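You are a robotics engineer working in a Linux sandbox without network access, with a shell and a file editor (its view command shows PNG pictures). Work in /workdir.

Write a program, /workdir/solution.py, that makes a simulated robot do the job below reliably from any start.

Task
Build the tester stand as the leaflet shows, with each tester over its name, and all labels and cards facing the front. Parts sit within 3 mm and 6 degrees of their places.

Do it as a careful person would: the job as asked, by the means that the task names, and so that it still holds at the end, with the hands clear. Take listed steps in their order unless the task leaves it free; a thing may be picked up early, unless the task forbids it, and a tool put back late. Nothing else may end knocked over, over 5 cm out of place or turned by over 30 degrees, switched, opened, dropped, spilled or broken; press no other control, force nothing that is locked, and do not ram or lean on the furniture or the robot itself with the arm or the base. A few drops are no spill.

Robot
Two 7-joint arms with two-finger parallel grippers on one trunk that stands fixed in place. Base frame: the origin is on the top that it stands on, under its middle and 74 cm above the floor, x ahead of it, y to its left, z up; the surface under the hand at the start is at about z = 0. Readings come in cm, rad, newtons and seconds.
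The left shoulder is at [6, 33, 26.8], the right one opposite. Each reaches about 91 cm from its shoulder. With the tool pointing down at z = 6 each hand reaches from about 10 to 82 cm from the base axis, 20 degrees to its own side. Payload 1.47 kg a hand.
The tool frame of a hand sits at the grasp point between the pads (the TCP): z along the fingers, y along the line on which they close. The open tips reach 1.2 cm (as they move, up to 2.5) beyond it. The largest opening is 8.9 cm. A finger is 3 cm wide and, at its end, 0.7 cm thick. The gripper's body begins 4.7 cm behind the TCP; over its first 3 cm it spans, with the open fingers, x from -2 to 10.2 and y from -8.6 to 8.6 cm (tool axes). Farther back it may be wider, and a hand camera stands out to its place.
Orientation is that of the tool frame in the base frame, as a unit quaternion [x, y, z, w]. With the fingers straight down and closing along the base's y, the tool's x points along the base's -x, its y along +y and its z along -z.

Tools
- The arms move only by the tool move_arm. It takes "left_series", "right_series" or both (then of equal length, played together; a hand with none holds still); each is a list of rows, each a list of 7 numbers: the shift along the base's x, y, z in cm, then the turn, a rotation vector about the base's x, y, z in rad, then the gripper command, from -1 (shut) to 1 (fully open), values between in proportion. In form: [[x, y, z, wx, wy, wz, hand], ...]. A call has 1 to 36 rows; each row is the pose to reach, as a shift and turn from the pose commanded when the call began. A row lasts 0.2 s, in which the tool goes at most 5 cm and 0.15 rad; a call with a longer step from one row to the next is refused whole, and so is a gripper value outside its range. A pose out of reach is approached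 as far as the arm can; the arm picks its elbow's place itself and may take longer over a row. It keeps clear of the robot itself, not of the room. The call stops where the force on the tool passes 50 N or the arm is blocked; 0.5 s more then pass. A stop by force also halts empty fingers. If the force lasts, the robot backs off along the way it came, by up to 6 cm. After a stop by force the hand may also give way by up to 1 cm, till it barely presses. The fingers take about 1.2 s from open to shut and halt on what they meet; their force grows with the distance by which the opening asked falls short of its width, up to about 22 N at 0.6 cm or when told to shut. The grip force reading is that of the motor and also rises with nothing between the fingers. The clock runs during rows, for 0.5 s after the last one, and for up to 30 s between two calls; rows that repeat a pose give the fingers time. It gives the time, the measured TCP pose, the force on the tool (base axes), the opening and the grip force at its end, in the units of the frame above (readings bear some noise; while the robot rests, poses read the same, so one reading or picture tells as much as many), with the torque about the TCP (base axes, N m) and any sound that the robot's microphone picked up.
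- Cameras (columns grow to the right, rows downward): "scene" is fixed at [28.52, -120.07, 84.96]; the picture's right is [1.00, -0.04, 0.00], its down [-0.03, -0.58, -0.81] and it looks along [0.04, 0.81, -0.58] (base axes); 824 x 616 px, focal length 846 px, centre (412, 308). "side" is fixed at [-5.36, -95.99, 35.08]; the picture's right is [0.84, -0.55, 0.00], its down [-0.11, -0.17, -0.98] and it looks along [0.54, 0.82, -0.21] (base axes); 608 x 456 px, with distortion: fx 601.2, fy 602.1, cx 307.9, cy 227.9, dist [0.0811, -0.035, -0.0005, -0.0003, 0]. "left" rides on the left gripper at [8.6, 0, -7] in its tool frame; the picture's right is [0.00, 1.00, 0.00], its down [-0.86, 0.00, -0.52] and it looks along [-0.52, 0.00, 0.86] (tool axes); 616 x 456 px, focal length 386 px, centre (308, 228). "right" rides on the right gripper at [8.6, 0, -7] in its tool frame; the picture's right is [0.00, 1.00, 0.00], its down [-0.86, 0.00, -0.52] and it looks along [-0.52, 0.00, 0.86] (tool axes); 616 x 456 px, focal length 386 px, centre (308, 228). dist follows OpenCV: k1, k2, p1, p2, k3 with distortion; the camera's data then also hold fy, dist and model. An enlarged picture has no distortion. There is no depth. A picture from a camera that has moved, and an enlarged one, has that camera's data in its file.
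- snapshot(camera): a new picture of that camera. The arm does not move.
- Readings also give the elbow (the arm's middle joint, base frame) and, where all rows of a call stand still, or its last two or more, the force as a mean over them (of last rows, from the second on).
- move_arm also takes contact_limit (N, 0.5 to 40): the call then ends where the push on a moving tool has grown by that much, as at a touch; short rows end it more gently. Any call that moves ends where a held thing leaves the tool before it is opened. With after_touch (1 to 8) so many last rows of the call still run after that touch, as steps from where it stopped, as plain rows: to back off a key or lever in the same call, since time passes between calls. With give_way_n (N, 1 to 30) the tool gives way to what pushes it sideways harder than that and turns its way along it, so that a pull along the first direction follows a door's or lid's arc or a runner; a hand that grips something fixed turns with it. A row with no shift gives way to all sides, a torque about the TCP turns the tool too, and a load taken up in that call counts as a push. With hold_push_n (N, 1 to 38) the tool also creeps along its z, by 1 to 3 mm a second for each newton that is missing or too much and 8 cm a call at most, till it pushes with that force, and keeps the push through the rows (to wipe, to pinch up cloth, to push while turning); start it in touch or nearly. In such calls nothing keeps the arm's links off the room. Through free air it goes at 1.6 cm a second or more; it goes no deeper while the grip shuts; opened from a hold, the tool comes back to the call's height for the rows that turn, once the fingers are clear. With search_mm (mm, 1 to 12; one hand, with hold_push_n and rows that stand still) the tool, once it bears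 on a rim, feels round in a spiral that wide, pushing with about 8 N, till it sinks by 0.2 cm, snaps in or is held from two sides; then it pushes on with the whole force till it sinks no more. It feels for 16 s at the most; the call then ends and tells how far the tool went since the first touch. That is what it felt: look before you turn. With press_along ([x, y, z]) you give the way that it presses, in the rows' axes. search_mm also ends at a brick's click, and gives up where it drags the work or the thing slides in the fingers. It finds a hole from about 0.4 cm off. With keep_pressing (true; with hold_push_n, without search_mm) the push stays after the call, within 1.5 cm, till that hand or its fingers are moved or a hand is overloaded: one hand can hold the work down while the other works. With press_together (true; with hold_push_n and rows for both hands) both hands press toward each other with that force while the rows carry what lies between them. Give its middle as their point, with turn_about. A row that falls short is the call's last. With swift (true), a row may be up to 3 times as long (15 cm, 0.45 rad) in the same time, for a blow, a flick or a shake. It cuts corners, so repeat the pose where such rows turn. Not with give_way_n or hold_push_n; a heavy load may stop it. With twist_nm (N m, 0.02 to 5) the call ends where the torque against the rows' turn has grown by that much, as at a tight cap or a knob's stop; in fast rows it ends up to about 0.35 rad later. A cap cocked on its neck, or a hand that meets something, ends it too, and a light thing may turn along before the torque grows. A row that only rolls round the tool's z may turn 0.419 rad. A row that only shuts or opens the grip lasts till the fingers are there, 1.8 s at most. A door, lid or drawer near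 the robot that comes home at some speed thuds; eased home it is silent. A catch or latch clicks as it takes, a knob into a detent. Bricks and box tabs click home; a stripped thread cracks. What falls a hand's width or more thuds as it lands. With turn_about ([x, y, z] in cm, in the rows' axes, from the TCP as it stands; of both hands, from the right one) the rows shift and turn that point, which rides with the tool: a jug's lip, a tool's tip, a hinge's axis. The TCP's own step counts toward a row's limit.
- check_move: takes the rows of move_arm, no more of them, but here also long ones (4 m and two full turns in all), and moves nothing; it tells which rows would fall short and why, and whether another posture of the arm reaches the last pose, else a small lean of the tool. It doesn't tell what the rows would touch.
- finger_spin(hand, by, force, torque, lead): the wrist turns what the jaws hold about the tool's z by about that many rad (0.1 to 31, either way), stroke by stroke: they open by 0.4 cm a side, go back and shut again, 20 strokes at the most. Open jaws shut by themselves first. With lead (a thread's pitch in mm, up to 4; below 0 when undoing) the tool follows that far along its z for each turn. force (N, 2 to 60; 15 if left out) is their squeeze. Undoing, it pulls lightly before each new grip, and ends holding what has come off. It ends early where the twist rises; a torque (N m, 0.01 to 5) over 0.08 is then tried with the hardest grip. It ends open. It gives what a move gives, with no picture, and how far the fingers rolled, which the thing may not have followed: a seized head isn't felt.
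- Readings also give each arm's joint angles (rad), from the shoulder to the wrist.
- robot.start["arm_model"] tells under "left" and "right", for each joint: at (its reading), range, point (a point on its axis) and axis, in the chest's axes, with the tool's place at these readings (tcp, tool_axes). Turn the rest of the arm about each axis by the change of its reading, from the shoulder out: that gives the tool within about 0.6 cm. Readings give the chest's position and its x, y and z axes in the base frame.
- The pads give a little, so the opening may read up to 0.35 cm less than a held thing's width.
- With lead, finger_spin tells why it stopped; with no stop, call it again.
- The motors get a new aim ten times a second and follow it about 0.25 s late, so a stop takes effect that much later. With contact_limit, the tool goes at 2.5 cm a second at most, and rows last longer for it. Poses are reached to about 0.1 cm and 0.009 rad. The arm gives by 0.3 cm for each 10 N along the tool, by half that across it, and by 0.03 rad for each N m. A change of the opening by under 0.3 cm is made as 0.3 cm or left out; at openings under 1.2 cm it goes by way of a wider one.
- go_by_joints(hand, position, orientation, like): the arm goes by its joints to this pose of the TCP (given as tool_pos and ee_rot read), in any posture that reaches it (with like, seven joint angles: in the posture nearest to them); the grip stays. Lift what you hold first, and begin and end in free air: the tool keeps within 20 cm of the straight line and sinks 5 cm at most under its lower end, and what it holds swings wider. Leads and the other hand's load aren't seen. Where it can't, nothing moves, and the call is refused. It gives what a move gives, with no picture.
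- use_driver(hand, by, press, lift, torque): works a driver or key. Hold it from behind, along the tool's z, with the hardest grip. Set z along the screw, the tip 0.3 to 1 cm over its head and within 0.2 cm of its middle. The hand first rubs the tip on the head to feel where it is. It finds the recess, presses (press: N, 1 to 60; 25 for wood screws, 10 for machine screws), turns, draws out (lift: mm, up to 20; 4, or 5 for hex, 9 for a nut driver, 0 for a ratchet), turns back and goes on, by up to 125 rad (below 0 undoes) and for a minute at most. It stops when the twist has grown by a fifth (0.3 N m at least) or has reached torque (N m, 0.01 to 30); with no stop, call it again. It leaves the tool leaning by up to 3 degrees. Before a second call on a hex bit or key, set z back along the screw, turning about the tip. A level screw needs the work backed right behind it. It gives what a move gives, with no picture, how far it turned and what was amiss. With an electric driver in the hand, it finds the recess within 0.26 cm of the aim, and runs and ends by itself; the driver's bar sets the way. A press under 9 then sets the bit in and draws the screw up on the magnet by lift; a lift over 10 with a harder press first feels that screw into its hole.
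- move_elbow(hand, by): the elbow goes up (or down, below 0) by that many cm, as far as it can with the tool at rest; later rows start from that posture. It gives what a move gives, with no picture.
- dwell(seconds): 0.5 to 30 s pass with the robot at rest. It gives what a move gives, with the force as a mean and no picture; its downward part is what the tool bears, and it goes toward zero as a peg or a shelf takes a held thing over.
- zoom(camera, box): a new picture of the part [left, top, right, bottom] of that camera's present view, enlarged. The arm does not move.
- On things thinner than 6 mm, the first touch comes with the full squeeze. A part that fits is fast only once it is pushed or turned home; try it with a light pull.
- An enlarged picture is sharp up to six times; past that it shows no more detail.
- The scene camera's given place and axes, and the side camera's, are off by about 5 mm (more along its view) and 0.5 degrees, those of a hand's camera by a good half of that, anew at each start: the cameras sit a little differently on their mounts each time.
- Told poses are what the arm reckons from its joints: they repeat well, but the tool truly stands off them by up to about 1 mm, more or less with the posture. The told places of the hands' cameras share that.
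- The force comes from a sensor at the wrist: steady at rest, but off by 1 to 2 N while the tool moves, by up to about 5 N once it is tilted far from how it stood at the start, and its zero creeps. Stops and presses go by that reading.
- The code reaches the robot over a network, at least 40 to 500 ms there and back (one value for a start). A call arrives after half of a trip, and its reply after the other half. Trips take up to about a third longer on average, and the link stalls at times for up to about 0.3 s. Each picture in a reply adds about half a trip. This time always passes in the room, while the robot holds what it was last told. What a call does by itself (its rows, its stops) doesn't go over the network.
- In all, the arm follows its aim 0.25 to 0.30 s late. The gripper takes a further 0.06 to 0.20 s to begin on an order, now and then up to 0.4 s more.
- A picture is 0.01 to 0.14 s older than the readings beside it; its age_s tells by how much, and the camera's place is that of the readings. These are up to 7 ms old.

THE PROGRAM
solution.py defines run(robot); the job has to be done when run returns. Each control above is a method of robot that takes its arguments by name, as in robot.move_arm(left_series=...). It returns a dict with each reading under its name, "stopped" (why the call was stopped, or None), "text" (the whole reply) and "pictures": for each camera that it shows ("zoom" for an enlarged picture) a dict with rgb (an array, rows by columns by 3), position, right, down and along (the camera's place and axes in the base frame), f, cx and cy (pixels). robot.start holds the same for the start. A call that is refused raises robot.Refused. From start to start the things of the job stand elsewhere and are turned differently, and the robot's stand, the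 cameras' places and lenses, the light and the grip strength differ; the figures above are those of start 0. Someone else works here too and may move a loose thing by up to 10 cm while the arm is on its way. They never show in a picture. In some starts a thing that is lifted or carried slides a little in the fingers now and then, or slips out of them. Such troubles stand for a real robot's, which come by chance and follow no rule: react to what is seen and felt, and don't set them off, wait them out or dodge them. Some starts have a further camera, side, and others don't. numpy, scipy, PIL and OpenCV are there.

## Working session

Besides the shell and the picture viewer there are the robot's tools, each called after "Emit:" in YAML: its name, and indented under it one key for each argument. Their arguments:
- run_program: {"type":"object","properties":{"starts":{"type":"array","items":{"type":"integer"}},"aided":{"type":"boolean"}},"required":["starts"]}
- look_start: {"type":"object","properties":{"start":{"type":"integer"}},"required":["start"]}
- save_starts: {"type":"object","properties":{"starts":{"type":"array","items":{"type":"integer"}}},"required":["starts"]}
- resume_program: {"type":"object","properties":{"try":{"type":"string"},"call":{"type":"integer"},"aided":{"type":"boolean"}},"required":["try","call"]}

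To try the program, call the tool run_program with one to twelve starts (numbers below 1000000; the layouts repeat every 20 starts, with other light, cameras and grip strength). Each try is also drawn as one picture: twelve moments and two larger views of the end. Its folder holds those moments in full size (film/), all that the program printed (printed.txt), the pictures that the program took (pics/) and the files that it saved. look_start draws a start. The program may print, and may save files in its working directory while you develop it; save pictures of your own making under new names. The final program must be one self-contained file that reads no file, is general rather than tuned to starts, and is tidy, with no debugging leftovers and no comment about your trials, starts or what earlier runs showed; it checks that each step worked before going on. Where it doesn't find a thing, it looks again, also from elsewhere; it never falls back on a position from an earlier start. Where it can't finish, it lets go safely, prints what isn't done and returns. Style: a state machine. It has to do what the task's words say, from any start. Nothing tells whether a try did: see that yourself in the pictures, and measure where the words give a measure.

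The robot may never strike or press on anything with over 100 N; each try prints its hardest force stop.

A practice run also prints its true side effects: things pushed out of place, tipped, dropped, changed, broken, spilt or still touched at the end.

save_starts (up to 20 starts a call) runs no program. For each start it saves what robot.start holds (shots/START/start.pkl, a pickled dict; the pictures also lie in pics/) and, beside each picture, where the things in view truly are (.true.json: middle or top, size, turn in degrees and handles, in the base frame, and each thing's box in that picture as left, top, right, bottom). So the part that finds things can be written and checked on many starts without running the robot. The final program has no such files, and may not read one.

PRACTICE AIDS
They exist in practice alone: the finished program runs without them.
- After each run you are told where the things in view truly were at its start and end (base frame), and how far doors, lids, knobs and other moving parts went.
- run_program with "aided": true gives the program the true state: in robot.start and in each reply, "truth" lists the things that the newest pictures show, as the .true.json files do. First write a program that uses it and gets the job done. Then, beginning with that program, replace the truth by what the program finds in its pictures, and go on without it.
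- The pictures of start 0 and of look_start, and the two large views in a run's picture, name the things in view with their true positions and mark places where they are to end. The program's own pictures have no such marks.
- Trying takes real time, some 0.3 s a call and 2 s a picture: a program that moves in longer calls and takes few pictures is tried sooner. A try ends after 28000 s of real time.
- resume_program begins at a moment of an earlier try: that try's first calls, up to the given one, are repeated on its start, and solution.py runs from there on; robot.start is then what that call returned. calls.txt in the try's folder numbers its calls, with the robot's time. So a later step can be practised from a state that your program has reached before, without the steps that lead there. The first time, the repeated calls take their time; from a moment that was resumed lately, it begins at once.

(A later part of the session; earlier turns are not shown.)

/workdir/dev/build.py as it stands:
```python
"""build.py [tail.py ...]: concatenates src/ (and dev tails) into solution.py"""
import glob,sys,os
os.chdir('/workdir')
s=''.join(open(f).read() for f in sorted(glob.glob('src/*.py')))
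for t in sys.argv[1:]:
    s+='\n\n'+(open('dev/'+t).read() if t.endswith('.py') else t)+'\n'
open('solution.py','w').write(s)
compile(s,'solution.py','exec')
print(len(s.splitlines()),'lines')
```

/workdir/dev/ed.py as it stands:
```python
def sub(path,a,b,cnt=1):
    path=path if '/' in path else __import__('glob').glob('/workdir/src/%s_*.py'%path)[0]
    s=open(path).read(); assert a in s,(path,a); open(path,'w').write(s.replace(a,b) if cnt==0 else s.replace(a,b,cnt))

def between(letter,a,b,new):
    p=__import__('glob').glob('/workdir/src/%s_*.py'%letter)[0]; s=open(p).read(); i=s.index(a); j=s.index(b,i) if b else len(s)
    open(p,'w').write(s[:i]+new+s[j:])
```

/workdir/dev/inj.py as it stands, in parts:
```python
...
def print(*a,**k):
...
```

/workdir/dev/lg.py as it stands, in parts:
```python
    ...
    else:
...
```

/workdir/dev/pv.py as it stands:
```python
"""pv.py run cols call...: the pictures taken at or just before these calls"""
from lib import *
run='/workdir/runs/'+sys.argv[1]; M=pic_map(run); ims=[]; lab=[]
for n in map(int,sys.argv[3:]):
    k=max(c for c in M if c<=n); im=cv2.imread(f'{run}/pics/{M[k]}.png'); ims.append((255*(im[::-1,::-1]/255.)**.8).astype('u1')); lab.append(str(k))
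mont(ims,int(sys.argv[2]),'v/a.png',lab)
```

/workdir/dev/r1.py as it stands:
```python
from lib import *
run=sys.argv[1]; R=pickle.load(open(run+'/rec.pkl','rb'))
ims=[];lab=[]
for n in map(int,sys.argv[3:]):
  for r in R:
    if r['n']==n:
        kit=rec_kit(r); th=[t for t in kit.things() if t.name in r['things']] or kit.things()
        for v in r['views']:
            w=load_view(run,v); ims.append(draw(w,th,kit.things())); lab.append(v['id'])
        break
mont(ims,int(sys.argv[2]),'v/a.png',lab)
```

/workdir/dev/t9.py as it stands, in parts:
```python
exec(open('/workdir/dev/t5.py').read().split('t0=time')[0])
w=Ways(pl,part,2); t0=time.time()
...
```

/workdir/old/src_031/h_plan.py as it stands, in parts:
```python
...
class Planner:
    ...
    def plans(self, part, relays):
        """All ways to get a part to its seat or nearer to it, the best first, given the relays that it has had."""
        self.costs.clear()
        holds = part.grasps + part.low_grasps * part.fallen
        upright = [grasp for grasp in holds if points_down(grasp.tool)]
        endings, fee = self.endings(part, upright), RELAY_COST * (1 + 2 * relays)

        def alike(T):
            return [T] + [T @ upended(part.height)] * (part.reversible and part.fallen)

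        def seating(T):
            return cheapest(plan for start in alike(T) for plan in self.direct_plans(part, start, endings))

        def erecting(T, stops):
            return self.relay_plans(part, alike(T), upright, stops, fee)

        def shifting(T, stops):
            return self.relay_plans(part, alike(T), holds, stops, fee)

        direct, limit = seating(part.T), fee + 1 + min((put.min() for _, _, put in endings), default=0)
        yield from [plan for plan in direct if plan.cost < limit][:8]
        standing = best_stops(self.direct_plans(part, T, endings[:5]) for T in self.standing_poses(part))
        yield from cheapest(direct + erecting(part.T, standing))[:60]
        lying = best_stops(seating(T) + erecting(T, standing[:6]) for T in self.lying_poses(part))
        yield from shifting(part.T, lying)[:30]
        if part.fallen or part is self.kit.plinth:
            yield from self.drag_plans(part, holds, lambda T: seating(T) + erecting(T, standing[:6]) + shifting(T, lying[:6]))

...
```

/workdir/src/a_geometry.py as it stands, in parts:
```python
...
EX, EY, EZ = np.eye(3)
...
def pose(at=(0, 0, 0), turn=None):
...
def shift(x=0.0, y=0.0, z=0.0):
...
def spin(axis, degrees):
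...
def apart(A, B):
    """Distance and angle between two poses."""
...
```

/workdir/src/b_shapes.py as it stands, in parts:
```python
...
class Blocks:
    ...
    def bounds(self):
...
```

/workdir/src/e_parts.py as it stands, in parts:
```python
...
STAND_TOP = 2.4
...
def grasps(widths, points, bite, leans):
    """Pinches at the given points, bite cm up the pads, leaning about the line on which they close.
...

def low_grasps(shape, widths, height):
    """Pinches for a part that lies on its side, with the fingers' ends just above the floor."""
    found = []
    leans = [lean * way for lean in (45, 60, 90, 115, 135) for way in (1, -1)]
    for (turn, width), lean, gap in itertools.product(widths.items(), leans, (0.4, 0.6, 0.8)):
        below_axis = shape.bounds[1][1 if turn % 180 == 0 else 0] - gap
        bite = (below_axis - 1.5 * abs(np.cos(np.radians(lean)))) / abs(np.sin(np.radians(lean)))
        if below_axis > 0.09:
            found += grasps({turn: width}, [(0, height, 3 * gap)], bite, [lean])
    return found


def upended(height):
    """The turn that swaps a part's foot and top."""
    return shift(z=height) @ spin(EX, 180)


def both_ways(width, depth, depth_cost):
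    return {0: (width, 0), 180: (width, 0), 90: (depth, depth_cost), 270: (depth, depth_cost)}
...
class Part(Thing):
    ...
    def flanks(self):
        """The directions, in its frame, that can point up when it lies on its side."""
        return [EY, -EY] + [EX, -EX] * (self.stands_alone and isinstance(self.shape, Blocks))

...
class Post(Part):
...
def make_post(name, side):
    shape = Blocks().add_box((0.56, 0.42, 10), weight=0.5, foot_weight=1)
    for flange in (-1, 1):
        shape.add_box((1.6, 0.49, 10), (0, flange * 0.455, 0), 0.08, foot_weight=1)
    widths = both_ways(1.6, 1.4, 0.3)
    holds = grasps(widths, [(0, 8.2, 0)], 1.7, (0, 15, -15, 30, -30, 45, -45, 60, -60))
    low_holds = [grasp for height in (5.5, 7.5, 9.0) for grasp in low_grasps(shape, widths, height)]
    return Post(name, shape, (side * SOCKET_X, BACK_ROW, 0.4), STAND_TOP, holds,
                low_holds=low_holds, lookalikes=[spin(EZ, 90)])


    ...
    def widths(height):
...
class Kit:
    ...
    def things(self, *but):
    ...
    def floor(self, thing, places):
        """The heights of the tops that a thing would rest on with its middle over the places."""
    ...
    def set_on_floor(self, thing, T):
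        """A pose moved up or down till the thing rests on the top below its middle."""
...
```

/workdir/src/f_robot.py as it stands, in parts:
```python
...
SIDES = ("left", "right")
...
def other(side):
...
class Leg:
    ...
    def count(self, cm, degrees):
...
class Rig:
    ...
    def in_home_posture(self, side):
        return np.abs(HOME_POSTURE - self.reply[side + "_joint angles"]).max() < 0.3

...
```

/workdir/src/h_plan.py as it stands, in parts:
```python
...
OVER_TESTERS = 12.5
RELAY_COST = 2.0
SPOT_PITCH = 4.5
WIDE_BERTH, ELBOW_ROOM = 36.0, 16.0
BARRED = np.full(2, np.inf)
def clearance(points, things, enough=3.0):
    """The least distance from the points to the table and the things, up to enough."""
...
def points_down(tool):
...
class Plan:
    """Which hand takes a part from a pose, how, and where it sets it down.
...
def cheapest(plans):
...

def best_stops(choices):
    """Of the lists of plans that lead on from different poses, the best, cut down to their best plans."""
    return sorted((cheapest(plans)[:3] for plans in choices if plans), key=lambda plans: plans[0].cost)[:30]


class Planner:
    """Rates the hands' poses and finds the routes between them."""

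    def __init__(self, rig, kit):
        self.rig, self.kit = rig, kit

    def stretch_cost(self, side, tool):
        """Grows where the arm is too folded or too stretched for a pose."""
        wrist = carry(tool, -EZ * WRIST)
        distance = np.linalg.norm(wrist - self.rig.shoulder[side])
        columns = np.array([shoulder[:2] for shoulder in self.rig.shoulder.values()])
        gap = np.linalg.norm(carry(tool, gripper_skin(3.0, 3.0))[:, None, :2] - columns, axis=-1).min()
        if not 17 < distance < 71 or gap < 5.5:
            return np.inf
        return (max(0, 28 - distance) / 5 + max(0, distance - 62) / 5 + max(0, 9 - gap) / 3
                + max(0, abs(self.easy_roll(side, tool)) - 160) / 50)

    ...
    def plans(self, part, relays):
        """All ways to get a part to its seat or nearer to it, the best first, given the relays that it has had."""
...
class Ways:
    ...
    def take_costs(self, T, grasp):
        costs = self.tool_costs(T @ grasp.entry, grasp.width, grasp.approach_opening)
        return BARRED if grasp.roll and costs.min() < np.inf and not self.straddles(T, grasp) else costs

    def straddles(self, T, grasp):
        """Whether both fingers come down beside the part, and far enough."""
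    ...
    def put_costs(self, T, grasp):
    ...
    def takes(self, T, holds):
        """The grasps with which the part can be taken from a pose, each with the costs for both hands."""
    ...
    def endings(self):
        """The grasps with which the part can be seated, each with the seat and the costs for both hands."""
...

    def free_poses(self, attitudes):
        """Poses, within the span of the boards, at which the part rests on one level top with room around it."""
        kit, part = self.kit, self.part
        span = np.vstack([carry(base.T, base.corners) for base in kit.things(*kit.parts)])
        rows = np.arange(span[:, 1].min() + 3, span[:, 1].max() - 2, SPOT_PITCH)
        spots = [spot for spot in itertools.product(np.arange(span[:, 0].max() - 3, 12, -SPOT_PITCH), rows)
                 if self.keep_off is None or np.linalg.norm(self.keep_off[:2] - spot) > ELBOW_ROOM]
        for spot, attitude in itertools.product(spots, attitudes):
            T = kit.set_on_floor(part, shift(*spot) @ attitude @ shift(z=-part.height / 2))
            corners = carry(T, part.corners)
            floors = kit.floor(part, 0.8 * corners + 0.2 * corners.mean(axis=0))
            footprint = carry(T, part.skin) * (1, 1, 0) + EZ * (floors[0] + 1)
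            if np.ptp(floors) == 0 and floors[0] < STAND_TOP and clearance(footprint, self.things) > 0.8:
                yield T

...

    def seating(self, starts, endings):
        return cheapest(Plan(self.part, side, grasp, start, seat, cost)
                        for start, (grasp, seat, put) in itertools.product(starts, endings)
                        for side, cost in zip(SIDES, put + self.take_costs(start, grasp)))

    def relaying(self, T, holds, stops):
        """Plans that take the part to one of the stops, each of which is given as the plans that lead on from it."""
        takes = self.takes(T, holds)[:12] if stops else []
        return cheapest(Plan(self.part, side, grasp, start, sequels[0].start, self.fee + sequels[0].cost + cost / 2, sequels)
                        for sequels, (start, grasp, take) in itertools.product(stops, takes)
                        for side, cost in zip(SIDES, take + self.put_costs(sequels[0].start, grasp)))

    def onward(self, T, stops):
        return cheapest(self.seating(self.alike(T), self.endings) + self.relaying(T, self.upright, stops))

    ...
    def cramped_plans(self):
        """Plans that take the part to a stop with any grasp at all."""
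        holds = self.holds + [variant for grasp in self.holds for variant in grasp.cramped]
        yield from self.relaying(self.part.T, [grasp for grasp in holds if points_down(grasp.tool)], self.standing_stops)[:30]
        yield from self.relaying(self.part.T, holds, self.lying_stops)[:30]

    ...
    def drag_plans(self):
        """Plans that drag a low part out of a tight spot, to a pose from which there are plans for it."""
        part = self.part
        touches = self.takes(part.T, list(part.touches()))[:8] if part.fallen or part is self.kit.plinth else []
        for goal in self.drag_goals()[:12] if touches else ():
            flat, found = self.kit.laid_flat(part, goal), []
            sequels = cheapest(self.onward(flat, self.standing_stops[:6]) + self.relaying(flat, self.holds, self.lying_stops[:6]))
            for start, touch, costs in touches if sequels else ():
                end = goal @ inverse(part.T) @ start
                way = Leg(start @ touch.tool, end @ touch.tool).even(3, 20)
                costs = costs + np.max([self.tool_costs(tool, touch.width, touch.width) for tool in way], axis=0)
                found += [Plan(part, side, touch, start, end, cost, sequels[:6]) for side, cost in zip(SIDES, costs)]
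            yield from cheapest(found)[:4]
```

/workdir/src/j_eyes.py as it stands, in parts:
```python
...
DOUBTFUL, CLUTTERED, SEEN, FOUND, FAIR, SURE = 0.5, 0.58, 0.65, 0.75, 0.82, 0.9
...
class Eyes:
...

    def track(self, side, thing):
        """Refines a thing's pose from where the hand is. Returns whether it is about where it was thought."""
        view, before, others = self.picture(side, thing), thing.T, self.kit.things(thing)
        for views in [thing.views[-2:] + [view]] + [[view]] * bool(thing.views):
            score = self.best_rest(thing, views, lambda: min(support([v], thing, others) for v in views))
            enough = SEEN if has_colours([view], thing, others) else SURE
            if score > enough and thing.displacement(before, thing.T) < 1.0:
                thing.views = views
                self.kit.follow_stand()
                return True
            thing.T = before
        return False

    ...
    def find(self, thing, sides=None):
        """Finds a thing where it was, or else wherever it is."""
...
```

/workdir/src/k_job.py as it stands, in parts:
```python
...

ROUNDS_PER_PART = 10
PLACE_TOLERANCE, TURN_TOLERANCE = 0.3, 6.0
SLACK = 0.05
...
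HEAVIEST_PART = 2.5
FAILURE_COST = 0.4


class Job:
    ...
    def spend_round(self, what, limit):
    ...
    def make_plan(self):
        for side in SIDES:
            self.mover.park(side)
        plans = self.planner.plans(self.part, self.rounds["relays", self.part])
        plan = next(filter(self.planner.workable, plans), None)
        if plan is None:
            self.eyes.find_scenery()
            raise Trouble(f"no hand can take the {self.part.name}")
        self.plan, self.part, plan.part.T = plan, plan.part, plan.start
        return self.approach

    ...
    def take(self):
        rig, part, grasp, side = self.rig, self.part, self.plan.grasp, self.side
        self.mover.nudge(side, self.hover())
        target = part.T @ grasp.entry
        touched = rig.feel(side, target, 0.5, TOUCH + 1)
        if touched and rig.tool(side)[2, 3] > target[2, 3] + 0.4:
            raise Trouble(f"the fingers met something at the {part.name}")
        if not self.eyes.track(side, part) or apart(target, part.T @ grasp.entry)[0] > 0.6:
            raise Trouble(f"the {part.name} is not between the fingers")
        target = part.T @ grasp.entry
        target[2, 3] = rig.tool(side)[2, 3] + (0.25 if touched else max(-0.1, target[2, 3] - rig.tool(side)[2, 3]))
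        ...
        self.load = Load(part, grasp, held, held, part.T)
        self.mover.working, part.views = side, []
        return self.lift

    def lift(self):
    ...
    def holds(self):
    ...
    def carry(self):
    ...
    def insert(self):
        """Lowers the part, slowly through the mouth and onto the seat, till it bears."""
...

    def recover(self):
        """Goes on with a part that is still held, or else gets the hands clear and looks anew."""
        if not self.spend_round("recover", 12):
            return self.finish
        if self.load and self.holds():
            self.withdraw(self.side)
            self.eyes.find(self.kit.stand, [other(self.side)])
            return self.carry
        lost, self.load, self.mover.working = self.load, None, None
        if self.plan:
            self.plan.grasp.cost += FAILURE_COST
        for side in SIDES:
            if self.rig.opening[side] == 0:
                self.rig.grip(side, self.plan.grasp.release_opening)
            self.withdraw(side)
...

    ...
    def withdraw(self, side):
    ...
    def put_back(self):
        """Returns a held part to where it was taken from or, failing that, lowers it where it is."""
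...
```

```bash
cd /workdir && cp -r src old/src_033 && cat > /tmp/e.py <<'E'
import sys; sys.path.insert(0,'/workdir/dev')
from ed import *
between('h','def best_stops(choices):','class Planner:','')
between('h','    def free_poses(self, attitudes):','    def seating(self','''    def free_poses(self, attitude):
        """Poses, within the span of the boards, at which the part rests on one level top with room around it."""
        kit, part = self.kit, self.part
        span = np.vstack([carry(base.T, base.corners) for base in kit.things(*kit.parts)])
        rows = np.arange(span[:, 1].min() + 3, span[:, 1].max() - 2, SPOT_PITCH)
        for spot in itertools.product(np.arange(span[:, 0].max() - 3, 12, -SPOT_PITCH), rows):
            if self.keep_off is None or np.linalg.norm(self.keep_off[:2] - spot) > ELBOW_ROOM:
                T = kit.set_on_floor(part, shift(*spot) @ attitude @ shift(z=-part.height / 2))
                corners = carry(T, part.corners)
                floors = kit.floor(part, 0.8 * corners + 0.2 * corners.mean(axis=0))
                footprint = carry(T, part.skin) * (1, 1, 0) + EZ * (floors[0] + 1)
                if np.ptp(floors) == 0 and floors[0] < STAND_TOP and clearance(footprint, self.things) > 0.8:
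                    yield T

    def stops(self, attitudes, plans_from):
        """The best few stops for each attitude, each given as the best plans that lead on from it."""
        found = []
        for attitude in attitudes:
            options = [plans[:3] for plans in map(plans_from, self.free_poses(attitude)) if plans]
            found += sorted(options, key=lambda plans: plans[0].cost)[:6]
        return found

    @functools.cached_property
    def standing_stops(self):
        attitudes = [spin(EZ, turn) for turn in (-90, -135, -45, -180, 0) if self.part.stands_alone]
        return self.stops(attitudes, lambda T: self.seating([T], self.endings[:5]))

    @functools.cached_property
    def lying_stops(self):
        """Stops on a flank that a fallen part is near to having up, with its top not pointing away."""
        part = self.part
        nearness = [flank @ part.T[2, :3] for flank in part.flanks()]
        ups = [flank for flank, near in zip(part.flanks(), nearness) if near > max(nearness) - 0.3]
        tipped = [pose(turn=[-EZ, np.cross(up, -EZ), up]) for up in ups if part.fallen and part.stands_alone]
        attitudes = [spin(EZ, turn) @ T for T in tipped for turn in (0, -45, 45, -90, 90)]
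        return self.stops(attitudes, lambda T: self.onward(T, self.standing_stops))

''')
between('h','    def relaying(self, T, holds, stops):','    def onward(self','''    def relaying(self, T, holds, stops):
        """Plans that take the part to one of the stops, with the dozen best grasps that can."""
        options = (cheapest(Plan(self.part, side, grasp, start, sequels[0].start,
                                 self.fee + sequels[0].cost + cost / 2, sequels) for sequels in stops
                            for side, cost in zip(SIDES, take + self.put_costs(sequels[0].start, grasp)))
                   for start, grasp, take in (self.takes(T, holds) if stops else []))
        return cheapest(itertools.chain(*itertools.islice(filter(None, options), 12)))

''')
sub('h','''            sequels = cheapest(self.onward(flat, self.standing_stops[:6]) + self.relaying(flat, self.holds, self.lying_stops[:6]))
''','''            sequels = self.onward(flat, self.standing_stops) + self.relaying(flat, self.holds, self.lying_stops)
''')
sub('h','found += [Plan(part, side, touch, start, end, cost, sequels[:6]) for side, cost in zip(SIDES, costs)]','''found += [Plan(part, side, touch, start, end, cost, cheapest(sequels)[:6])
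                          for side, cost in zip(SIDES, costs)]''')
sub('h','''        yield from self.relaying(self.part.T, [grasp for grasp in holds if points_down(grasp.tool)], self.standing_stops)[:30]
''','''        upright = [grasp for grasp in holds if points_down(grasp.tool)]
        yield from self.relaying(self.part.T, upright, self.standing_stops)[:30]
''')
sub('e','''        return [EY, -EY] + [EX, -EX] * (self.stands_alone and isinstance(self.shape, Blocks))''','''        return [EY, -EY] + [EX, -EX] * self.stands_alone''')
E
python3 /tmp/e.py && export OMP_NUM_THREADS=1 OPENBLAS_NUM_THREADS=1 && sed -i '$d' dev/t9.py && (python3 dev/t9.py 033_start18 1122 > /tmp/a.txt 2>&1 & python3 dev/t9.py 033_start10 941 > /tmp/b.txt 2>&1; wait); cut -c1-260 /tmp/a.txt /tmp/b.txt
```

```text
hand lotion [ 26.07 -32.61   1.95] yaw -71.0 tilt 96.4
endings 59 [(np.float64(8.2), 5, 35, [0.9, 0.9]), (np.float64(8.1), 5, 45, [1.1, 1.1]), (np.float64(8.2), 5, 30, [1.1, 1.1]), (np.float64(8.1), -175, 38, [1.6, 1.6]), (np.float64(8.1), -175, 45, [1.7, 1.7]), (np.float64(8.2), 5, 25, [1.8, 1.8])] 2s
standing 30 ['[ 37.84 -25.46   0.6 ] yaw -90.0 tilt 0.0', '[ 37.84 -20.96   0.6 ] yaw -90.0 tilt 0.0', '[ 33.34 -25.46   0.6 ] yaw -90.0 tilt 0.0', '[ 33.34 -20.96   0.6 ] yaw -90.0 tilt 0.0', '[33.34 24.04  0.8 ] yaw -90.0 tilt 0.0', '[ 28.84 -20.96   0.6 ] y
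lying 30 86s
   [ 20.2  -16.46   1.11] yaw -90.0 tilt 90.0 hand lotion Grasp L4.8 at5.6 play1.8 roll0 yaw -0>45 tilt 45 @[28.84 24.04  0.8 ] yaw -45.0 tilt 0.0 | hand lotion Grasp R0.9 at8.2 play1.8 roll0 yaw 45>5 tilt 35
   [ 20.2  -11.96   1.11] yaw -90.0 tilt 90.0 hand lotion Grasp L4.8 at5.6 play1.8 roll0 yaw -0>45 tilt 45 @[28.84 24.04  0.8 ] yaw -45.0 tilt 0.0 | hand lotion Grasp R0.9 at8.2 play1.8 roll0 yaw 45>5 tilt 35
   [20.2  15.04  1.11] yaw -90.0 tilt 90.0 hand lotion Grasp R4.8 at7.6 play1.8 roll0 yaw -0>-45 tilt 45 @[ 33.34 -34.46   0.6 ] yaw -135.0 tilt 0.0 | hand lotion Grasp L0.9 at8.2 play1.8 roll0 yaw -45>5 tilt 35
   [ 38.2  -20.96   1.71] yaw -90.0 tilt 90.0 hand lotion Grasp L4.9 at7.6 play1.8 roll0 yaw -180>-135 tilt 45 @[33.34 24.04  0.8 ] yaw -45.0 tilt 0.0 | hand lotion Grasp R0.9 at8.2 play1.8 roll0 yaw 45>5 tilt 35
takes 61
relay 255
night lotion [ 37.8  -38.78   2.81] yaw -33.6 tilt 96.6
endings 46 [(np.float64(6.9), -3, 15, [0.4, 0.4]), (np.float64(6.9), -3, 20, [0.5, 0.5]), (np.float64(6.9), -3, 25, [0.6, 0.6]), (np.float64(6.9), -3, 30, [0.8, 0.9]), (np.float64(7.0), -3, 12, [0.8, 0.8]), (np.float64(6.9), -3, 35, [0.9, 1.1])] 2s
standing 30 ['[32.55 19.05  0.8 ] yaw -90.0 tilt 0.0', '[ 19.05 -12.45   0.  ] yaw -90.0 tilt 0.0', '[19.05 -7.95  0.  ] yaw -90.0 tilt 0.0', '[19.05  5.55  0.  ] yaw -90.0 tilt 0.0', '[19.05 10.05  0.  ] yaw -90.0 tilt 0.0', '[19.05 14.55  0.  ] yaw -90.0 til
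lying 30 77s
   [ 19.85 -16.95   2.02] yaw 0.0 tilt 90.0 night lotion Grasp L4.3 at4.3 play1.8 roll0 yaw -180>45 tilt 45 @[32.55 19.05  0.8 ] yaw -135.0 tilt 0.0 | night lotion Grasp R0.4 at6.9 play1.8 roll0 yaw -45>-3 tilt 15
   [ 19.85 -12.45   2.02] yaw 0.0 tilt 90.0 night lotion Grasp L4.3 at4.3 play1.8 roll0 yaw -180>45 tilt 45 @[32.55 19.05  0.8 ] yaw -135.0 tilt 0.0 | night lotion Grasp R0.4 at6.9 play1.8 roll0 yaw -45>-3 tilt 15
   [19.85 10.05  2.02] yaw 0.0 tilt 90.0 night lotion Grasp R4.3 at4.3 play1.8 roll0 yaw -180>45 tilt 45 @[32.55 19.05  0.8 ] yaw -135.0 tilt 0.0 | night lotion Grasp R0.4 at6.9 play1.8 roll0 yaw -45>-3 tilt 15
   [19.85 14.55  2.02] yaw 0.0 tilt 90.0 night lotion Grasp R4.3 at4.3 play1.8 roll0 yaw -180>45 tilt 45 @[32.55 19.05  0.8 ] yaw -135.0 tilt 0.0 | night lotion Grasp R0.4 at6.9 play1.8 roll0 yaw -45>-3 tilt 15
takes 52
relay 213
```

```bash
cd /workdir && cat runs/033_start10/sum.txt | cut -c1-200 | head -40; echo; cat runs/033_start12/sum.txt | cut -c1-200 | head -60
```

```text
#92 plan right post [30.7, 13.2, 5.8] yaw -89.0 tilt 0 Grasp 1.8 0.0 left final
#105 DROP right post carry
#108 Trouble: the left hand was stopped on its way: injected: the held thing left the tool.
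#166 plan right post [35.5, -17.3, 2.1] yaw -88.0 tilt 107 Grasp 1.8 0.0 left final
#174 Trouble: the right post is not between the fingers.
#209 plan right post [35.5, -17.3, 2.1] yaw -88.0 tilt 107 Grasp 1.8 0.0 left final
#217 Trouble: the right post is not between the fingers.
#253 plan right post [35.5, -17.3, 2.1] yaw -88.0 tilt 107 Grasp 1.8 0.0 left final
#261 Trouble: the right post is not between the fingers.
#296 plan right post [35.5, -17.3, 2.1] yaw -88.0 tilt 107 Grasp 1.8 0.0 left final
#304 Trouble: the right post is not between the fingers.
#340 plan right post [35.5, -17.3, 2.1] yaw -88.0 tilt 107 Grasp 1.8 0.0 left final
#350 Trouble: the grip on the right post missed.
#373 plan right post [35.5, -17.3, 2.1] yaw -87.0 tilt 107 Grasp 1.8 0.0 left final
#381 Trouble: the right post is not between the fingers.
#418 plan right post [35.5, -17.3, 2.1] yaw -87.0 tilt 107 Grasp 1.8 0.0 left final
#539 plan left post [30.4, 26.2, 5.8] yaw -89.0 tilt 0 Grasp 1.8 0.0 left final
#604 plan header card [37.2, 19.8, 9.3] yaw -89.0 tilt 0 Grasp 1.8 0.0 left final
#675 plan plinth [23.2, -30.4, 2.2] yaw -179.0 tilt 0 Grasp 1.8 0.0 left final
#686 DROP plinth lift
#689 Trouble: the plinth did not come up.
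#728 plan plinth [23.2, -30.3, 2.2] yaw 180.0 tilt 0 Grasp 1.8 0.0 left final
#795 plan night lotion [35.6, -38.9, 5.9] yaw -166.0 tilt 0 Grasp 1.8 0.0 right final
#808 DROP night lotion carry
#810 Trouble: the right hand was stopped on its way: injected: the held thing left the tool.
#881 plan hand lotion [26.7, -38.3, 5.4] yaw -90.0 tilt 0 Grasp 1.8 0.0 right to [32.55  5.55  0.  ] y-180.0 t0.0
#922 Trouble: no hand can take the night lotion.
#941 Trouble: no hand can take the night lotion.
#941 GIVE UP night lotion [43.0, -38.0, 2.2] yaw -40.0 tilt 97

#95 plan right post [31.0, 15.0, 5.8] yaw -90.0 tilt 0 Grasp 1.8 0.0 left final
#107 DROP right post carry
#110 Trouble: the left hand was stopped on its way: injected: the held thing left the tool.
#172 plan right post [30.7, -7.0, 3.2] yaw 135.0 tilt 90 Grasp 1.8 0.0 right to [23.93 -6.87  0.  ] y-45.0 t0.0
#204 plan right post [23.8, -6.7, 5.0] yaw 135.0 tilt 180 Grasp 1.8 0.0 left final
#268 plan left post [31.0, 28.0, 5.8] yaw -90.0 tilt 0 Grasp 1.8 0.0 left final
#281 DROP left post carry
#283 Trouble: the left hand was stopped on its way: injected: the held thing left the tool.
#314 plan left post [31.0, 28.0, 5.8] yaw -90.0 tilt 0 Grasp 1.8 0.0 left final
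#327 Trouble: the left hand was stopped on its way: stopped in row 12 (left hand): the held thing left the tool; the commanded pose is 
#365 plan left post [31.4, 22.3, 5.6] yaw -89.0 tilt 0 Grasp 1.8 0.0 right final
#432 plan header card [37.7, 21.5, 9.3] yaw -90.0 tilt 0 Grasp 1.8 0.0 left final
#532 plan plinth [29.1, -22.8, 2.2] yaw 5.0 tilt 0 Grasp 1.8 0.0 left to [ 19.43 -15.87   0.  ] y-90.0 t0.0
#561 plan plinth [19.5, -15.8, 1.6] yaw -90.0 tilt 0 Grasp 1.8 0.0 left final
#574 DROP plinth carry
#577 Trouble: the left hand was stopped on its way: injected: the held thing left the tool.
#616 plan plinth [22.4, -13.3, 1.6] yaw -74.0 tilt 0 Grasp 1.8 0.0 left final
#684 plan night lotion [33.9, -30.0, 5.9] yaw -22.0 tilt 0 Grasp 1.8 0.0 right final
#695 DROP night lotion lift
#702 Trouble: the right hand was stopped on its way: stopped in row 6 (right hand): the held thing left the tool; the commanded pose is
#753 plan night lotion [22.1, -19.3, 1.7] yaw 62.0 tilt 97 Grasp 1.8 0.0 left final
#761 Trouble: the fingers met something at the night lotion.
#788 plan night lotion [22.1, -19.3, 1.7] yaw 62.0 tilt 97 Grasp 1.8 0.0 left final
#796 Trouble: the fingers met something at the night lotion.
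#823 plan night lotion [22.1, -19.3, 1.7] yaw 62.0 tilt 97 Grasp 1.8 0.0 left final
#831 Trouble: the fingers met something at the night lotion.
#857 plan night lotion [22.1, -19.3, 1.7] yaw 62.0 tilt 97 Grasp 1.8 0.0 left final
#865 Trouble: the fingers met something at the night lotion.
#892 plan night lotion [22.1, -19.3, 1.7] yaw 62.0 tilt 97 Grasp 1.8 0.0 left final
#966 plan foot talc [36.2, -22.9, 4.8] yaw -97.0 tilt 0 Grasp 1.8 0.0 left final
#979 DROP foot talc carry
#982 Trouble: the left hand was stopped on its way: injected: the held thing left the tool.
#1045 plan foot talc [29.6, -16.5, 1.6] yaw 85.0 tilt 90 Grasp 1.8 -20 left to [ 37.43 -24.87   0.6 ] y-90.0 t0.0
#1055 Trouble: the grip on the foot talc missed.
#1098 plan foot talc [30.0, -18.6, 1.8] yaw 20.0 tilt 92 Grasp 1.8 0.0 left to [ 23.67 -11.37   1.29] y90.0 t90.0
#1140 plan foot talc [19.4, -11.5, 1.3] yaw 90.0 tilt 90 Grasp 1.8 0.0 left final
#1214 plan hand lotion [25.6, -31.0, 5.4] yaw -97.0 tilt 0 Grasp 1.8 0.0 left to [ 37.43 -24.87   0.6 ] y-90.0 t0.0
#1247 plan hand lotion [37.5, -24.8, 5.4] yaw -90.0 tilt 0 Grasp 1.8 0.0 left final
#1261 DROP hand lotion carry
#1264 Trouble: the left hand was stopped on its way: injected: the held thing left the tool.
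#1321 Trouble: no hand can take the hand lotion.
#1343 Trouble: no hand can take the hand lotion.
#1343 GIVE UP hand lotion [22.8, -11.9, 1.1] yaw 179.0 tilt 91
```

```bash
cd /workdir && python3 dev/lg.py 033_start10 150 176 "^$" | cut -c1-220 | head -50; python3 dev/pv.py 033_start10 3 170 171 173 174 2>&1 | tail -2; grep -n -E "^(16[6-9]|17[0-4]) " runs/033_start10/calls.txt | cut -c1-150
```

```text
#150 track right post right -> True [ 40.4 -17.04 0.37] y-87.0 t74.0 err [ 0.1 0.05 -0.35] dyaw 1.0 ttilt 107 sup [0.95]
#161 inspect right post -> None [ 40.29 -17.01 0.58] y-87.8 t73.2 err [ 0.01 0.07 -0.08] dyaw 0.2 ttilt 107 sup [0.96, 0.99, 0.92]
#161 t=329 rt=243 MAKE_PLAN right post
plan left cost 2.4 w 1.6 yaw -178>-3 lean 45 final
*** plan right post [35.5, -17.3, 2.1] yaw -88.0 tilt 107 Grasp 1.8 0.0 left final
#166 t=336 rt=250 APPROACH right post
#170 track right post left -> True [ 40.39 -17.01 0.46] y-87.6 t73.7 err [ 0.1 0.09 -0.24] dyaw 0.4 ttilt 107 sup [0.76]
#171 t=346 rt=254 TAKE right post
#173 move_arm left [30.11, -17.47, 6.09] F [1.3, 1.2, -0.6] w 3.39
#174 track right post left -> False [ 40.39 -17.01 0.46] y-87.6 t73.7 err [ 0.1 0.09 -0.24] dyaw 0.4 ttilt 107 sup [0.64]
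TROUBLE the right post is not between the fingers
#174 t=354 rt=258 RECOVER right post
#175 move_arm left [30.11, -17.51, 22.12] F [1.0, 1.2, -0.8] w 3.39
#175 t=362 rt=261 CHOOSE right post
#175 t=362 rt=261 LOCATE right post
166:166 339.4 s check_move
167:167 340.5 s move_arm
168:168 340.8 s check_move
169:169 346.3 s move_arm
170:170 346.5 s zoom
171:171 347.4 s snapshot
172:172 349.4 s move_arm
173:173 354.0 s move_arm
174:174 354.1 s zoom
```

```bash
cd /workdir && python3 dev/r1.py runs/033_start10 2 170 174 2>&1 | tail -3
```

```text
(no output)
```

View /workdir/v/a.png

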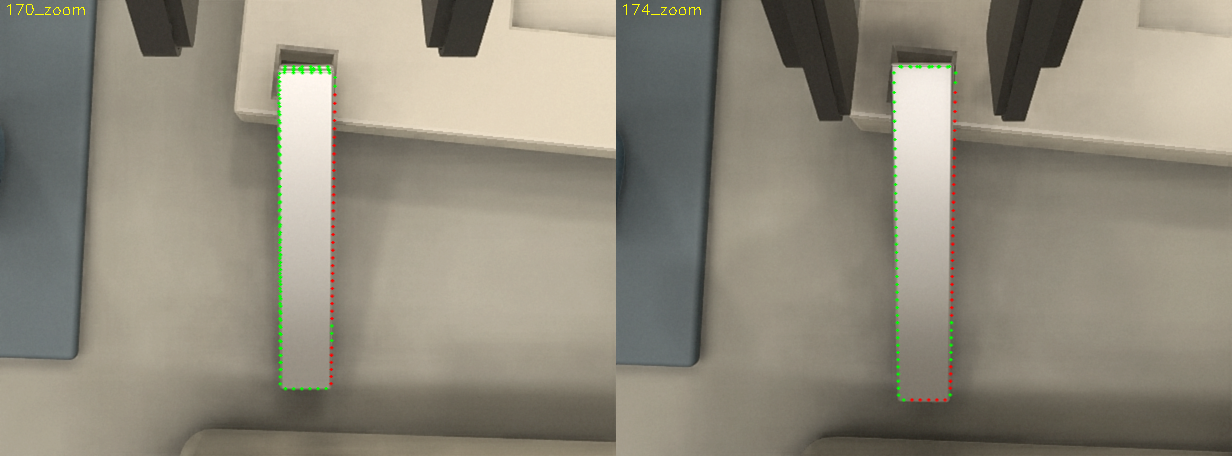

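```bash
cd /workdir && python3 dev/lg.py 033_start10 335 352 "^$" | cut -c1-220 | head -20;  python3 dev/lg.py 033_start10 414 440 "^$" | cut -c1-220 | head -24; python3 dev/lg.py 033_start12 745 763 "^$" | cut -c1-220 | head -20; python3 dev/lg.py 033_start12 888 905 "^$" | cut -c1-220 | head -20
```

```text
#335 inspect right post -> None [ 40.32 -17. 0.58] y-87.8 t73.2 err [ 0.04 0.08 -0.08] dyaw 0.2 ttilt 107 sup [0.96, 0.99, 0.94]
#335 t=784 rt=559 MAKE_PLAN right post
plan left cost 3.0 w 1.6 yaw 2>177 lean -45 final
*** plan right post [35.5, -17.3, 2.1] yaw -88.0 tilt 107 Grasp 1.8 0.0 left final
#340 t=791 rt=583 APPROACH right post
#344 track right post left -> True [ 40.34 -17.03 0.68] y-87.6 t73.2 err [0.06 0.05 0.03] dyaw 0.4 ttilt 107 sup [0.95]
#345 t=814 rt=588 TAKE right post
#347 move_arm left [30.04, -17.52, 6.42] F [0.8, 0.8, -1.1] w 3.39
#348 track right post left -> True [ 40.31 -17.02 0.74] y-87.5 t73.1 err [0.03 0.07 0.09] dyaw 0.5 ttilt 107 sup [1.0]
TROUBLE the grip on the right post missed
#350 t=825 rt=593 RECOVER right post
#352 move_arm left [30.01, -17.45, 22.06] F [0.7, 0.7, -1.2] w 2.61
#352 t=834 rt=596 CHOOSE right post
#352 t=834 rt=596 LOCATE right post
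#418 t=1005 rt=748 APPROACH right post
#422 track right post left -> True [ 40.27 -17.01 0.44] y-87.2 t73.5 err [-0.01 0.03 -0.24] dyaw -0.2 ttilt 107 sup [0.87]
#423 t=1028 rt=753 TAKE right post
#425 move_arm left [33.32, -17.49, 5.16] F [0.8, 0.9, -1.0] w 3.39
#426 track right post left -> True [ 40.39 -17.03 0.61] y-86.7 t74.9 err [ 0.07 0. -0.19] dyaw 0.3 ttilt 107 sup [0.96]
width 1.60 held-nominal [-0.02 0.04 0.01 -0. -0.24 0.05]
#428 t=1040 rt=758 LIFT right post
#429 move_arm left [33.24, -17.35, 8.79] F [1.0, 1.0, -1.8] w 1.6
#430 check_load right post left -> True [ 40.46 -16.96 3.99] y-86.4 t74.8 err [ 0.14 0.05 -0.5 ] dyaw -0.4 ttilt 107 sup [0.91]
weight 1.0
#430 t=1042 rt=761 CARRY right post
#434 t=1060 rt=775 ALIGN right post
#746 inspect night lotion -> None [ 26.74 -21.93 2.08] y-118.3 t96.7 err [ 0.02 -0.12 -0.25] dyaw 179.7 ttilt 97 sup [0.97, 0.96, 1.0]
#749 track night lotion right -> True [ 26.77 -21.9 2.11] y-118.2 t96.4 err [ 0.03 -0.1 -0.18] dyaw 179.8 ttilt 97 sup [0.99]
#749 ink night lotion 0.247
#749 t=1213 rt=917 MAKE_PLAN night lotion
plan left cost 4.4 w 4.0 yaw 152>1 lean 45 final
*** plan night lotion [22.1, -19.3, 1.7] yaw 62.0 tilt 97 Grasp 1.8 0.0 left final
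#753 t=1217 rt=945 APPROACH night lotion
#758 track night lotion left -> True [ 26.7 -21.82 2.01] y61.6 t94.7 err [-0.04 -0. -0.12] dyaw -0.4 ttilt 97 sup [0.97]
#759 t=1239 rt=950 TAKE night lotion
#761 move_arm left [20.79, -18.68, 6.18] F [1.2, -0.3, 0.8] w 5.83
TROUBLE the fingers met something at the night lotion
#761 t=1246 rt=952 RECOVER night lotion
#762 move_arm left [20.73, -18.61, 22.01] F [1.0, 0.0, 0.6] w 5.83
#762 t=1254 rt=954 CHOOSE night lotion
#762 t=1254 rt=954 LOCATE night lotion
#888 track night lotion right -> True [ 26.75 -21.89 2.1 ] y61.9 t96.4 err [ 0.02 -0.09 -0.19] dyaw -0.1 ttilt 97 sup [0.98]
#888 ink night lotion 0.248
#888 t=1516 rt=1102 MAKE_PLAN night lotion
plan left cost 4.9 w 4.0 yaw 152>1 lean 45 final
*** plan night lotion [22.1, -19.3, 1.7] yaw 62.0 tilt 97 Grasp 1.8 0.0 left final
#892 t=1520 rt=1122 APPROACH night lotion
#896 track night lotion left -> True [ 26.71 -21.81 2.04] y61.6 t95.4 err [-0.03 0.01 -0.16] dyaw -0.4 ttilt 97 sup [0.98]
#897 t=1542 rt=1127 TAKE night lotion
#899 move_arm left [19.34, -17.81, 3.12] F [1.2, -0.1, 0.8] w 5.8
#900 track night lotion left -> True [ 26.64 -21.77 2.43] y62.3 t97.9 err [-0.07 0.04 -0. ] dyaw 0.3 ttilt 97 sup [0.99]
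width 4.00 held-nominal [-0.04 -0.04 -0.02 -0.2 -0.12 0.05]
#902 t=1554 rt=1131 LIFT night lotion
#903 move_arm left [19.2, -17.98, 6.36] F [1.3, 0.1, 0.2] w 4.0
#904 check_load night lotion left -> True [ 26.62 -21.76 5.64] y62.6 t97.6 err [-0.01 0.02 0.04] dyaw -0.4 ttilt 97 sup [0.99]
weight 0.5
#904 t=1556 rt=1132 CARRY night lotion
```

```bash
cd /workdir && ls runs/033_start12 | head -20; cat dev/dbg.py | head -60; grep -E "^(75[3-9]|76[0-2]) " runs/033_start12/calls.txt
```

```text
arm.txt
calls.txt
film
film.png
log.txt
pics
printed.txt
rec.pkl
solution.py
sum.txt
import pickle, time, json
np.set_printoptions(precision=2,suppress=True,linewidth=170)
_LOG=open('log.txt','w')
_ARM=open('arm.txt','w')
def log(*a): print(*a,file=_LOG,flush=True)
def show(T): return '%s y%.1f t%.1f'%(np.round(T[:3,3],2),heading(T),tilt(T))
NAMES={'stand':'tester stand','night lotion':'night lotion tester','foot talc':'foot talc tester','hand lotion':'hand lotion tester','left post':'grooved post','right post':'grooved post'}
class Proxy:
    def __init__(s,r): s.r=r; s.start=r.start; s.Refused=r.Refused; s.n=0; s.truth={}; s.take(r.start); s.t=0
    def take(s,rep):
        new={}
        for t in rep.get('truth') or []: new.setdefault(t['name'],[]).append(t)
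        s.truth.update(new)
    def __getattr__(s,name):
        def call(**k):
            s.n+=1; rep=getattr(s.r,name)(**k); s.take(rep); s.t=rep.get('time_s',s.t)
            for p in (rep.get('pictures') or {}).values(): p['id']='%03d_%s'%(s.n,'zoom' if name=='zoom' else k.get('camera'))
            if name=='check_move' and 'fall short' in rep['text']: log('      #%d short'%s.n,rep['text'][:150])
            if name in('move_arm','go_by_joints','move_elbow'):
                h='left' if 'left_series' in k or k.get('hand')=='left' else 'right'
                print(s.n,name,h,rep[h+'_tool_pos'],'yaw %.0f'%hand_yaw(pose(turn=Rotation.from_quat(rep[h+'_ee_rot']).as_matrix())),'q',np.degrees(rep[h+'_joint angles']).round().astype(int),'elbow',rep[h+'_elbow'],'easy %.0f'%JOB.planner.easy_roll(h,pose(rep[h+'_tool_pos'],Rotation.from_quat(rep[h+'_ee_rot']).as_matrix())),file=_ARM,flush=True)
                if rep['stopped'] or 'contact_limit' in k or 'sound' in rep['text']:
                    log('      #%d %s %s'%(s.n,name,h),rep[h+'_tool_pos'],'F',rep[h+'_contact_force'],'w',rep[h+'_grip_width'],(rep['stopped'] or '')[:75],{a:b for a,b in rep.items() if 'sound' in a} or '')
            return rep
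        return call
def true_of(thing):
    c=PX.truth.get(NAMES.get(thing.name,thing.name))
    return min(c,key=lambda t:np.linalg.norm(np.array(t['centre'])-thing.middle())) if c else None
def versus(thing):
    t=true_of(thing)
    if not t: return ''
    o='err %s'%np.round(thing.middle()-t['centre'],2)
    if t.get('yaw') is not None: o+=' dyaw %.1f'%wrapped(heading(thing.T)-t['yaw'])
    return o+(' ttilt %s'%t['tilt'] if t.get('tilt') else '')
def draw(view,things,others=()):
    im=np.ascontiguousarray((255*(view.rgb[:,:,::-1]/255.)**.8).astype('u1'))
    for t in things:
        m=EdgeMatch(view,t,.15,list(things)+list(others))
        if not len(m.local): continue
        close=(m.belief*(np.abs(m.found)<np.maximum(.05*m.scale,1)[:,None])).max(1)
        for p,c in zip(m.pixels,close): cv2.circle(im,(int(p[0]*8),int(p[1]*8)),8,(0,255,0) if c>.4 else (0,0,255),-1,cv2.LINE_AA,3)
    return im[::-1,::-1].copy()
VIEWS=[]; REC=[]
_vinit=View.__init__
def _vi(s,picture,*a,**k):
    _vinit(s,picture,*a,**k); s.id=picture.get('id'); s.truth=dict(PX.truth)
    if s.id: VIEWS.append(s)
View.__init__=_vi
def record(tag,things,views):
    kit=JOB.kit
    REC.append(dict(tag=tag,n=PX.n,things=[t.name for t in things],poses={t.name:t.T.copy() for t in kit.things()+kit.known_scenery()+list(things)},
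        views=[dict(id=v.id,white=v.mount.white,mount=v.mount.T.copy(),error=v.error.T.copy(),side=v.side,hands=[(h.T,h.shape.boxes[0][0][1]*2,len(h.shape.boxes)) for h in v.limbs[:2]],arms=[a.balls for a in v.limbs[2:]],truth=v.truth) for v in views]))
    del VIEWS[:-26]
    for v in VIEWS: v.blurs.clear()
def wrap(name,things_of):
    f=getattr(Eyes,name)
    def g(s,*a,**k):
        first=PX.n; r=None
        try:
            r=f(s,*a,**k); return r
753 1231.6 s check_move
754 1232.9 s move_arm
755 1233.0 s check_move
756 1238.5 s move_arm
757 1239.4 s move_elbow
758 1239.5 s zoom
759 1239.7 s snapshot
760 1241.5 s move_arm
761 1246.5 s move_arm
762 1253.5 s move_arm
```

```bash
cd /workdir && grep -E "^(75[3-9]|76[0-2]|89[2-9]|90[0-3]) " runs/033_start12/arm.txt | cut -c1-200; python3 - <<'E'
import pickle,numpy as np
s=pickle.load(open('/workdir/shots/12/start.pkl','rb'))
print(np.degrees(s['arm_model']['left']['range']).round())
E
```

```text
754 move_arm left [34.0, 47.8, 39.92] yaw 60 q [  14  -34  -27  115  -15   96 -131] elbow [-5.82, 38.4, 53.6] easy -133
756 move_arm left [20.77, -18.75, 15.14] yaw 152 q [-13 -81  96 130  69  30  20] elbow [-20.99, 21.2, 30.81] easy 80
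757 move_elbow left [20.76, -18.73, 15.13] yaw 152 q [-13 -81  96 130  69  30  20] elbow [-20.99, 21.2, 30.81] easy 80
760 move_arm left [20.83, -18.63, 15.06] yaw 151 q [-14 -79  96 130  71  29  18] elbow [-20.91, 21.19, 31.79] easy 79
761 move_arm left [20.79, -18.68, 6.18] yaw 152 q [ -11 -108   99  127   96   46   17] elbow [-20.0, 22.49, 16.89] easy 79
762 move_arm left [20.73, -18.61, 22.01] yaw 152 q [-13 -88  82 128  73  46  13] elbow [-21.31, 21.11, 28.5] easy 79
893 move_arm left [34.0, 47.81, 40.02] yaw 60 q [  30  -41  -35  115  -23  100 -122] elbow [-6.11, 43.59, 51.81] easy -133
895 move_arm left [19.41, -17.89, 15.08] yaw 151 q [ 65  10  24 131 -83  47 124] elbow [8.2, 23.27, 54.91] easy 82
898 move_arm left [19.37, -17.95, 15.02] yaw 152 q [ 65  10  24 131 -82  46 123] elbow [8.19, 23.41, 54.91] easy 82
899 move_arm left [19.34, -17.81, 3.12] yaw 151 q [  67   28   21  127 -100   50  143] elbow [11.19, 15.7, 50.41] easy 81
901 move_arm left [19.21, -18.02, 3.16] yaw 152 q [ 70  30  21 125 -96  57 138] elbow [10.6, 14.49, 49.69] easy 84
902 move_arm left [19.2, -18.02, 3.16] yaw 152 q [ 70  30  21 125 -96  57 138] elbow [10.6, 14.49, 49.69] easy 84
903 move_arm left [19.2, -17.98, 6.36] yaw 153 q [ 69  25  23 127 -93  56 134] elbow [10.1, 16.62, 51.32] easy 84
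[[-175.  175.]
 [-116.  118.]
 [-175.  175.]
 [  -3.  181.]
 [-175.  175.]
 [ -95.  178.]
 [-175.  175.]]
```

```bash
cd /workdir && cat > /tmp/e.py <<'E'
import sys; sys.path.insert(0,'/workdir/dev')
from ed import *
between('e','def low_grasps(shape, widths, height):','def upended(height):','''def low_grasps(shape, widths, height):
    """Pinches for a part that lies on its side, with the fingers' ends just above the floor.

    The patch that the pads' lower corners then cover lies at the given height of the part.
    """
    found = []
    leans = [lean * way for lean in (45, 60, 90, 115, 135) for way in (1, -1)]
    for (turn, width), lean, gap in itertools.product(widths.items(), leans, (0.4, 0.6, 0.8)):
        below_axis = shape.bounds[1][1 if turn % 180 == 0 else 0] - gap
        cos, sin = np.cos(np.radians(lean)), abs(np.sin(np.radians(lean)))
        bite = (below_axis - 1.5 * abs(cos)) / sin
        patch = np.sqrt(2) * cos * (1.5 * sin - bite * abs(cos))
        if below_axis > 0.09:
            found += grasps({turn: width}, [(0, height - patch, 3 * gap)], bite, [lean])
    return found


''')
sub('e','for height in (5.5, 7.5, 9.0) for grasp','for height in (5.0, 7.0, 8.8) for grasp')
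sub('j','''    def track(self, side, thing):''','''    def track(self, side, thing, least=SEEN):''')
sub('j','enough = SEEN if has_colours','enough = least if has_colours')
sub('k','if not self.eyes.track(side, part) or apart(target','if not self.eyes.track(side, part, DOUBTFUL) or apart(target')
sub('f',"]).max() < 0.3","]).max() < 0.15")
sub('h','''        self.rig, self.kit = rig, kit

    def stretch_cost''','''        self.rig, self.kit = rig, kit
        self.failures = []

    def note_failure(self, plan):
        self.failures.append((plan.side, plan.start @ plan.grasp.entry))

    def failure_costs(self, tool):
        """For each hand, what speaks against a grip at a pose because one like it has failed."""
        alike = [side for side, T in self.failures if np.all(np.less(apart(T, tool), (2.5, 12)))]
        return FAILURE_COST * (len(alike) + np.array([alike.count(side) for side in SIDES]))

    def stretch_cost''')
sub('h','RELAY_COST = 2.0\n','RELAY_COST, FAILURE_COST = 2.0, 0.5\n')
sub('h','''        return BARRED if grasp.roll and costs.min() < np.inf and not self.straddles(T, grasp) else costs
''','''        if costs.min() == np.inf or grasp.roll and not self.straddles(T, grasp):
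            return BARRED
        return costs + self.planner.failure_costs(T @ grasp.entry)
''')
sub('k','FAILURE_COST = 0.4\n','')
sub('k','ROUNDS_PER_PART = 10\n','ROUNDS_PER_PART, RECOVERIES = 16, 24\n')
between('k','    def recover(self):','        for side in SIDES:\n            if self.rig.opening','''    def recover(self):
        """Goes on with a part that is still held, or else gets the hands clear and looks anew."""
        if not self.spend_round("recover", RECOVERIES):
            return self.finish
        if self.load and self.holds():
            self.withdraw(self.side)
            if self.spend_round(("load", self.part, self.rounds["takes"]), 3):
                self.eyes.find(self.kit.stand, [other(self.side)])
                return self.carry
            self.put_back()
        lost, self.load, self.mover.working = self.load, None, None
        if self.plan:
            self.planner.note_failure(self.plan)
''')
sub('k','''        self.mover.working, part.views = side, []
''','''        self.mover.working, part.views = side, []
        self.rounds["takes"] += 1
''')
E
python3 /tmp/e.py && python3 dev/build.py && grep -n "self.plan\b" src/k_job.py | head -40
```

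```text
2501 lines
20:        self.part = self.plan = self.load = None
35:        return self.plan.side
101:        self.plan, self.part, plan.part.T = plan, plan.part, plan.start
105:        return self.planner.hover(self.part, self.part.T, self.plan.grasp)
110:        self.rig.grip(side, self.plan.grasp.approach_opening)
111:        if not self.mover.go(side, self.hover(), roll=self.plan.roll):
123:        return self.drag if isinstance(self.plan.grasp, Touch) else self.take
126:        rig, part, side, plan = self.rig, self.part, self.side, self.plan
138:        rig, part, grasp, side = self.rig, self.part, self.plan.grasp, self.side
175:        return abs(self.rig.width(self.side) - self.plan.grasp.width + 0.15) < 0.45
182:        goal = self.kit.seat_line(self.part, self.plan.goal) if self.plan.final else self.plan.goal
186:        if not self.mover.go(self.side, self.goal(CARRY_GAP + self.plan.final * self.part.depth), self.load):
189:        return self.align if self.plan.final else self.set_down
193:        wanted = self.kit.seat_line(self.part, self.plan.goal)
264:        part.T = self.kit.seat_line(part, self.plan.goal)
294:        if self.plan:
295:            self.planner.note_failure(self.plan)
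298:                self.rig.grip(side, self.plan.grasp.release_opening)
```

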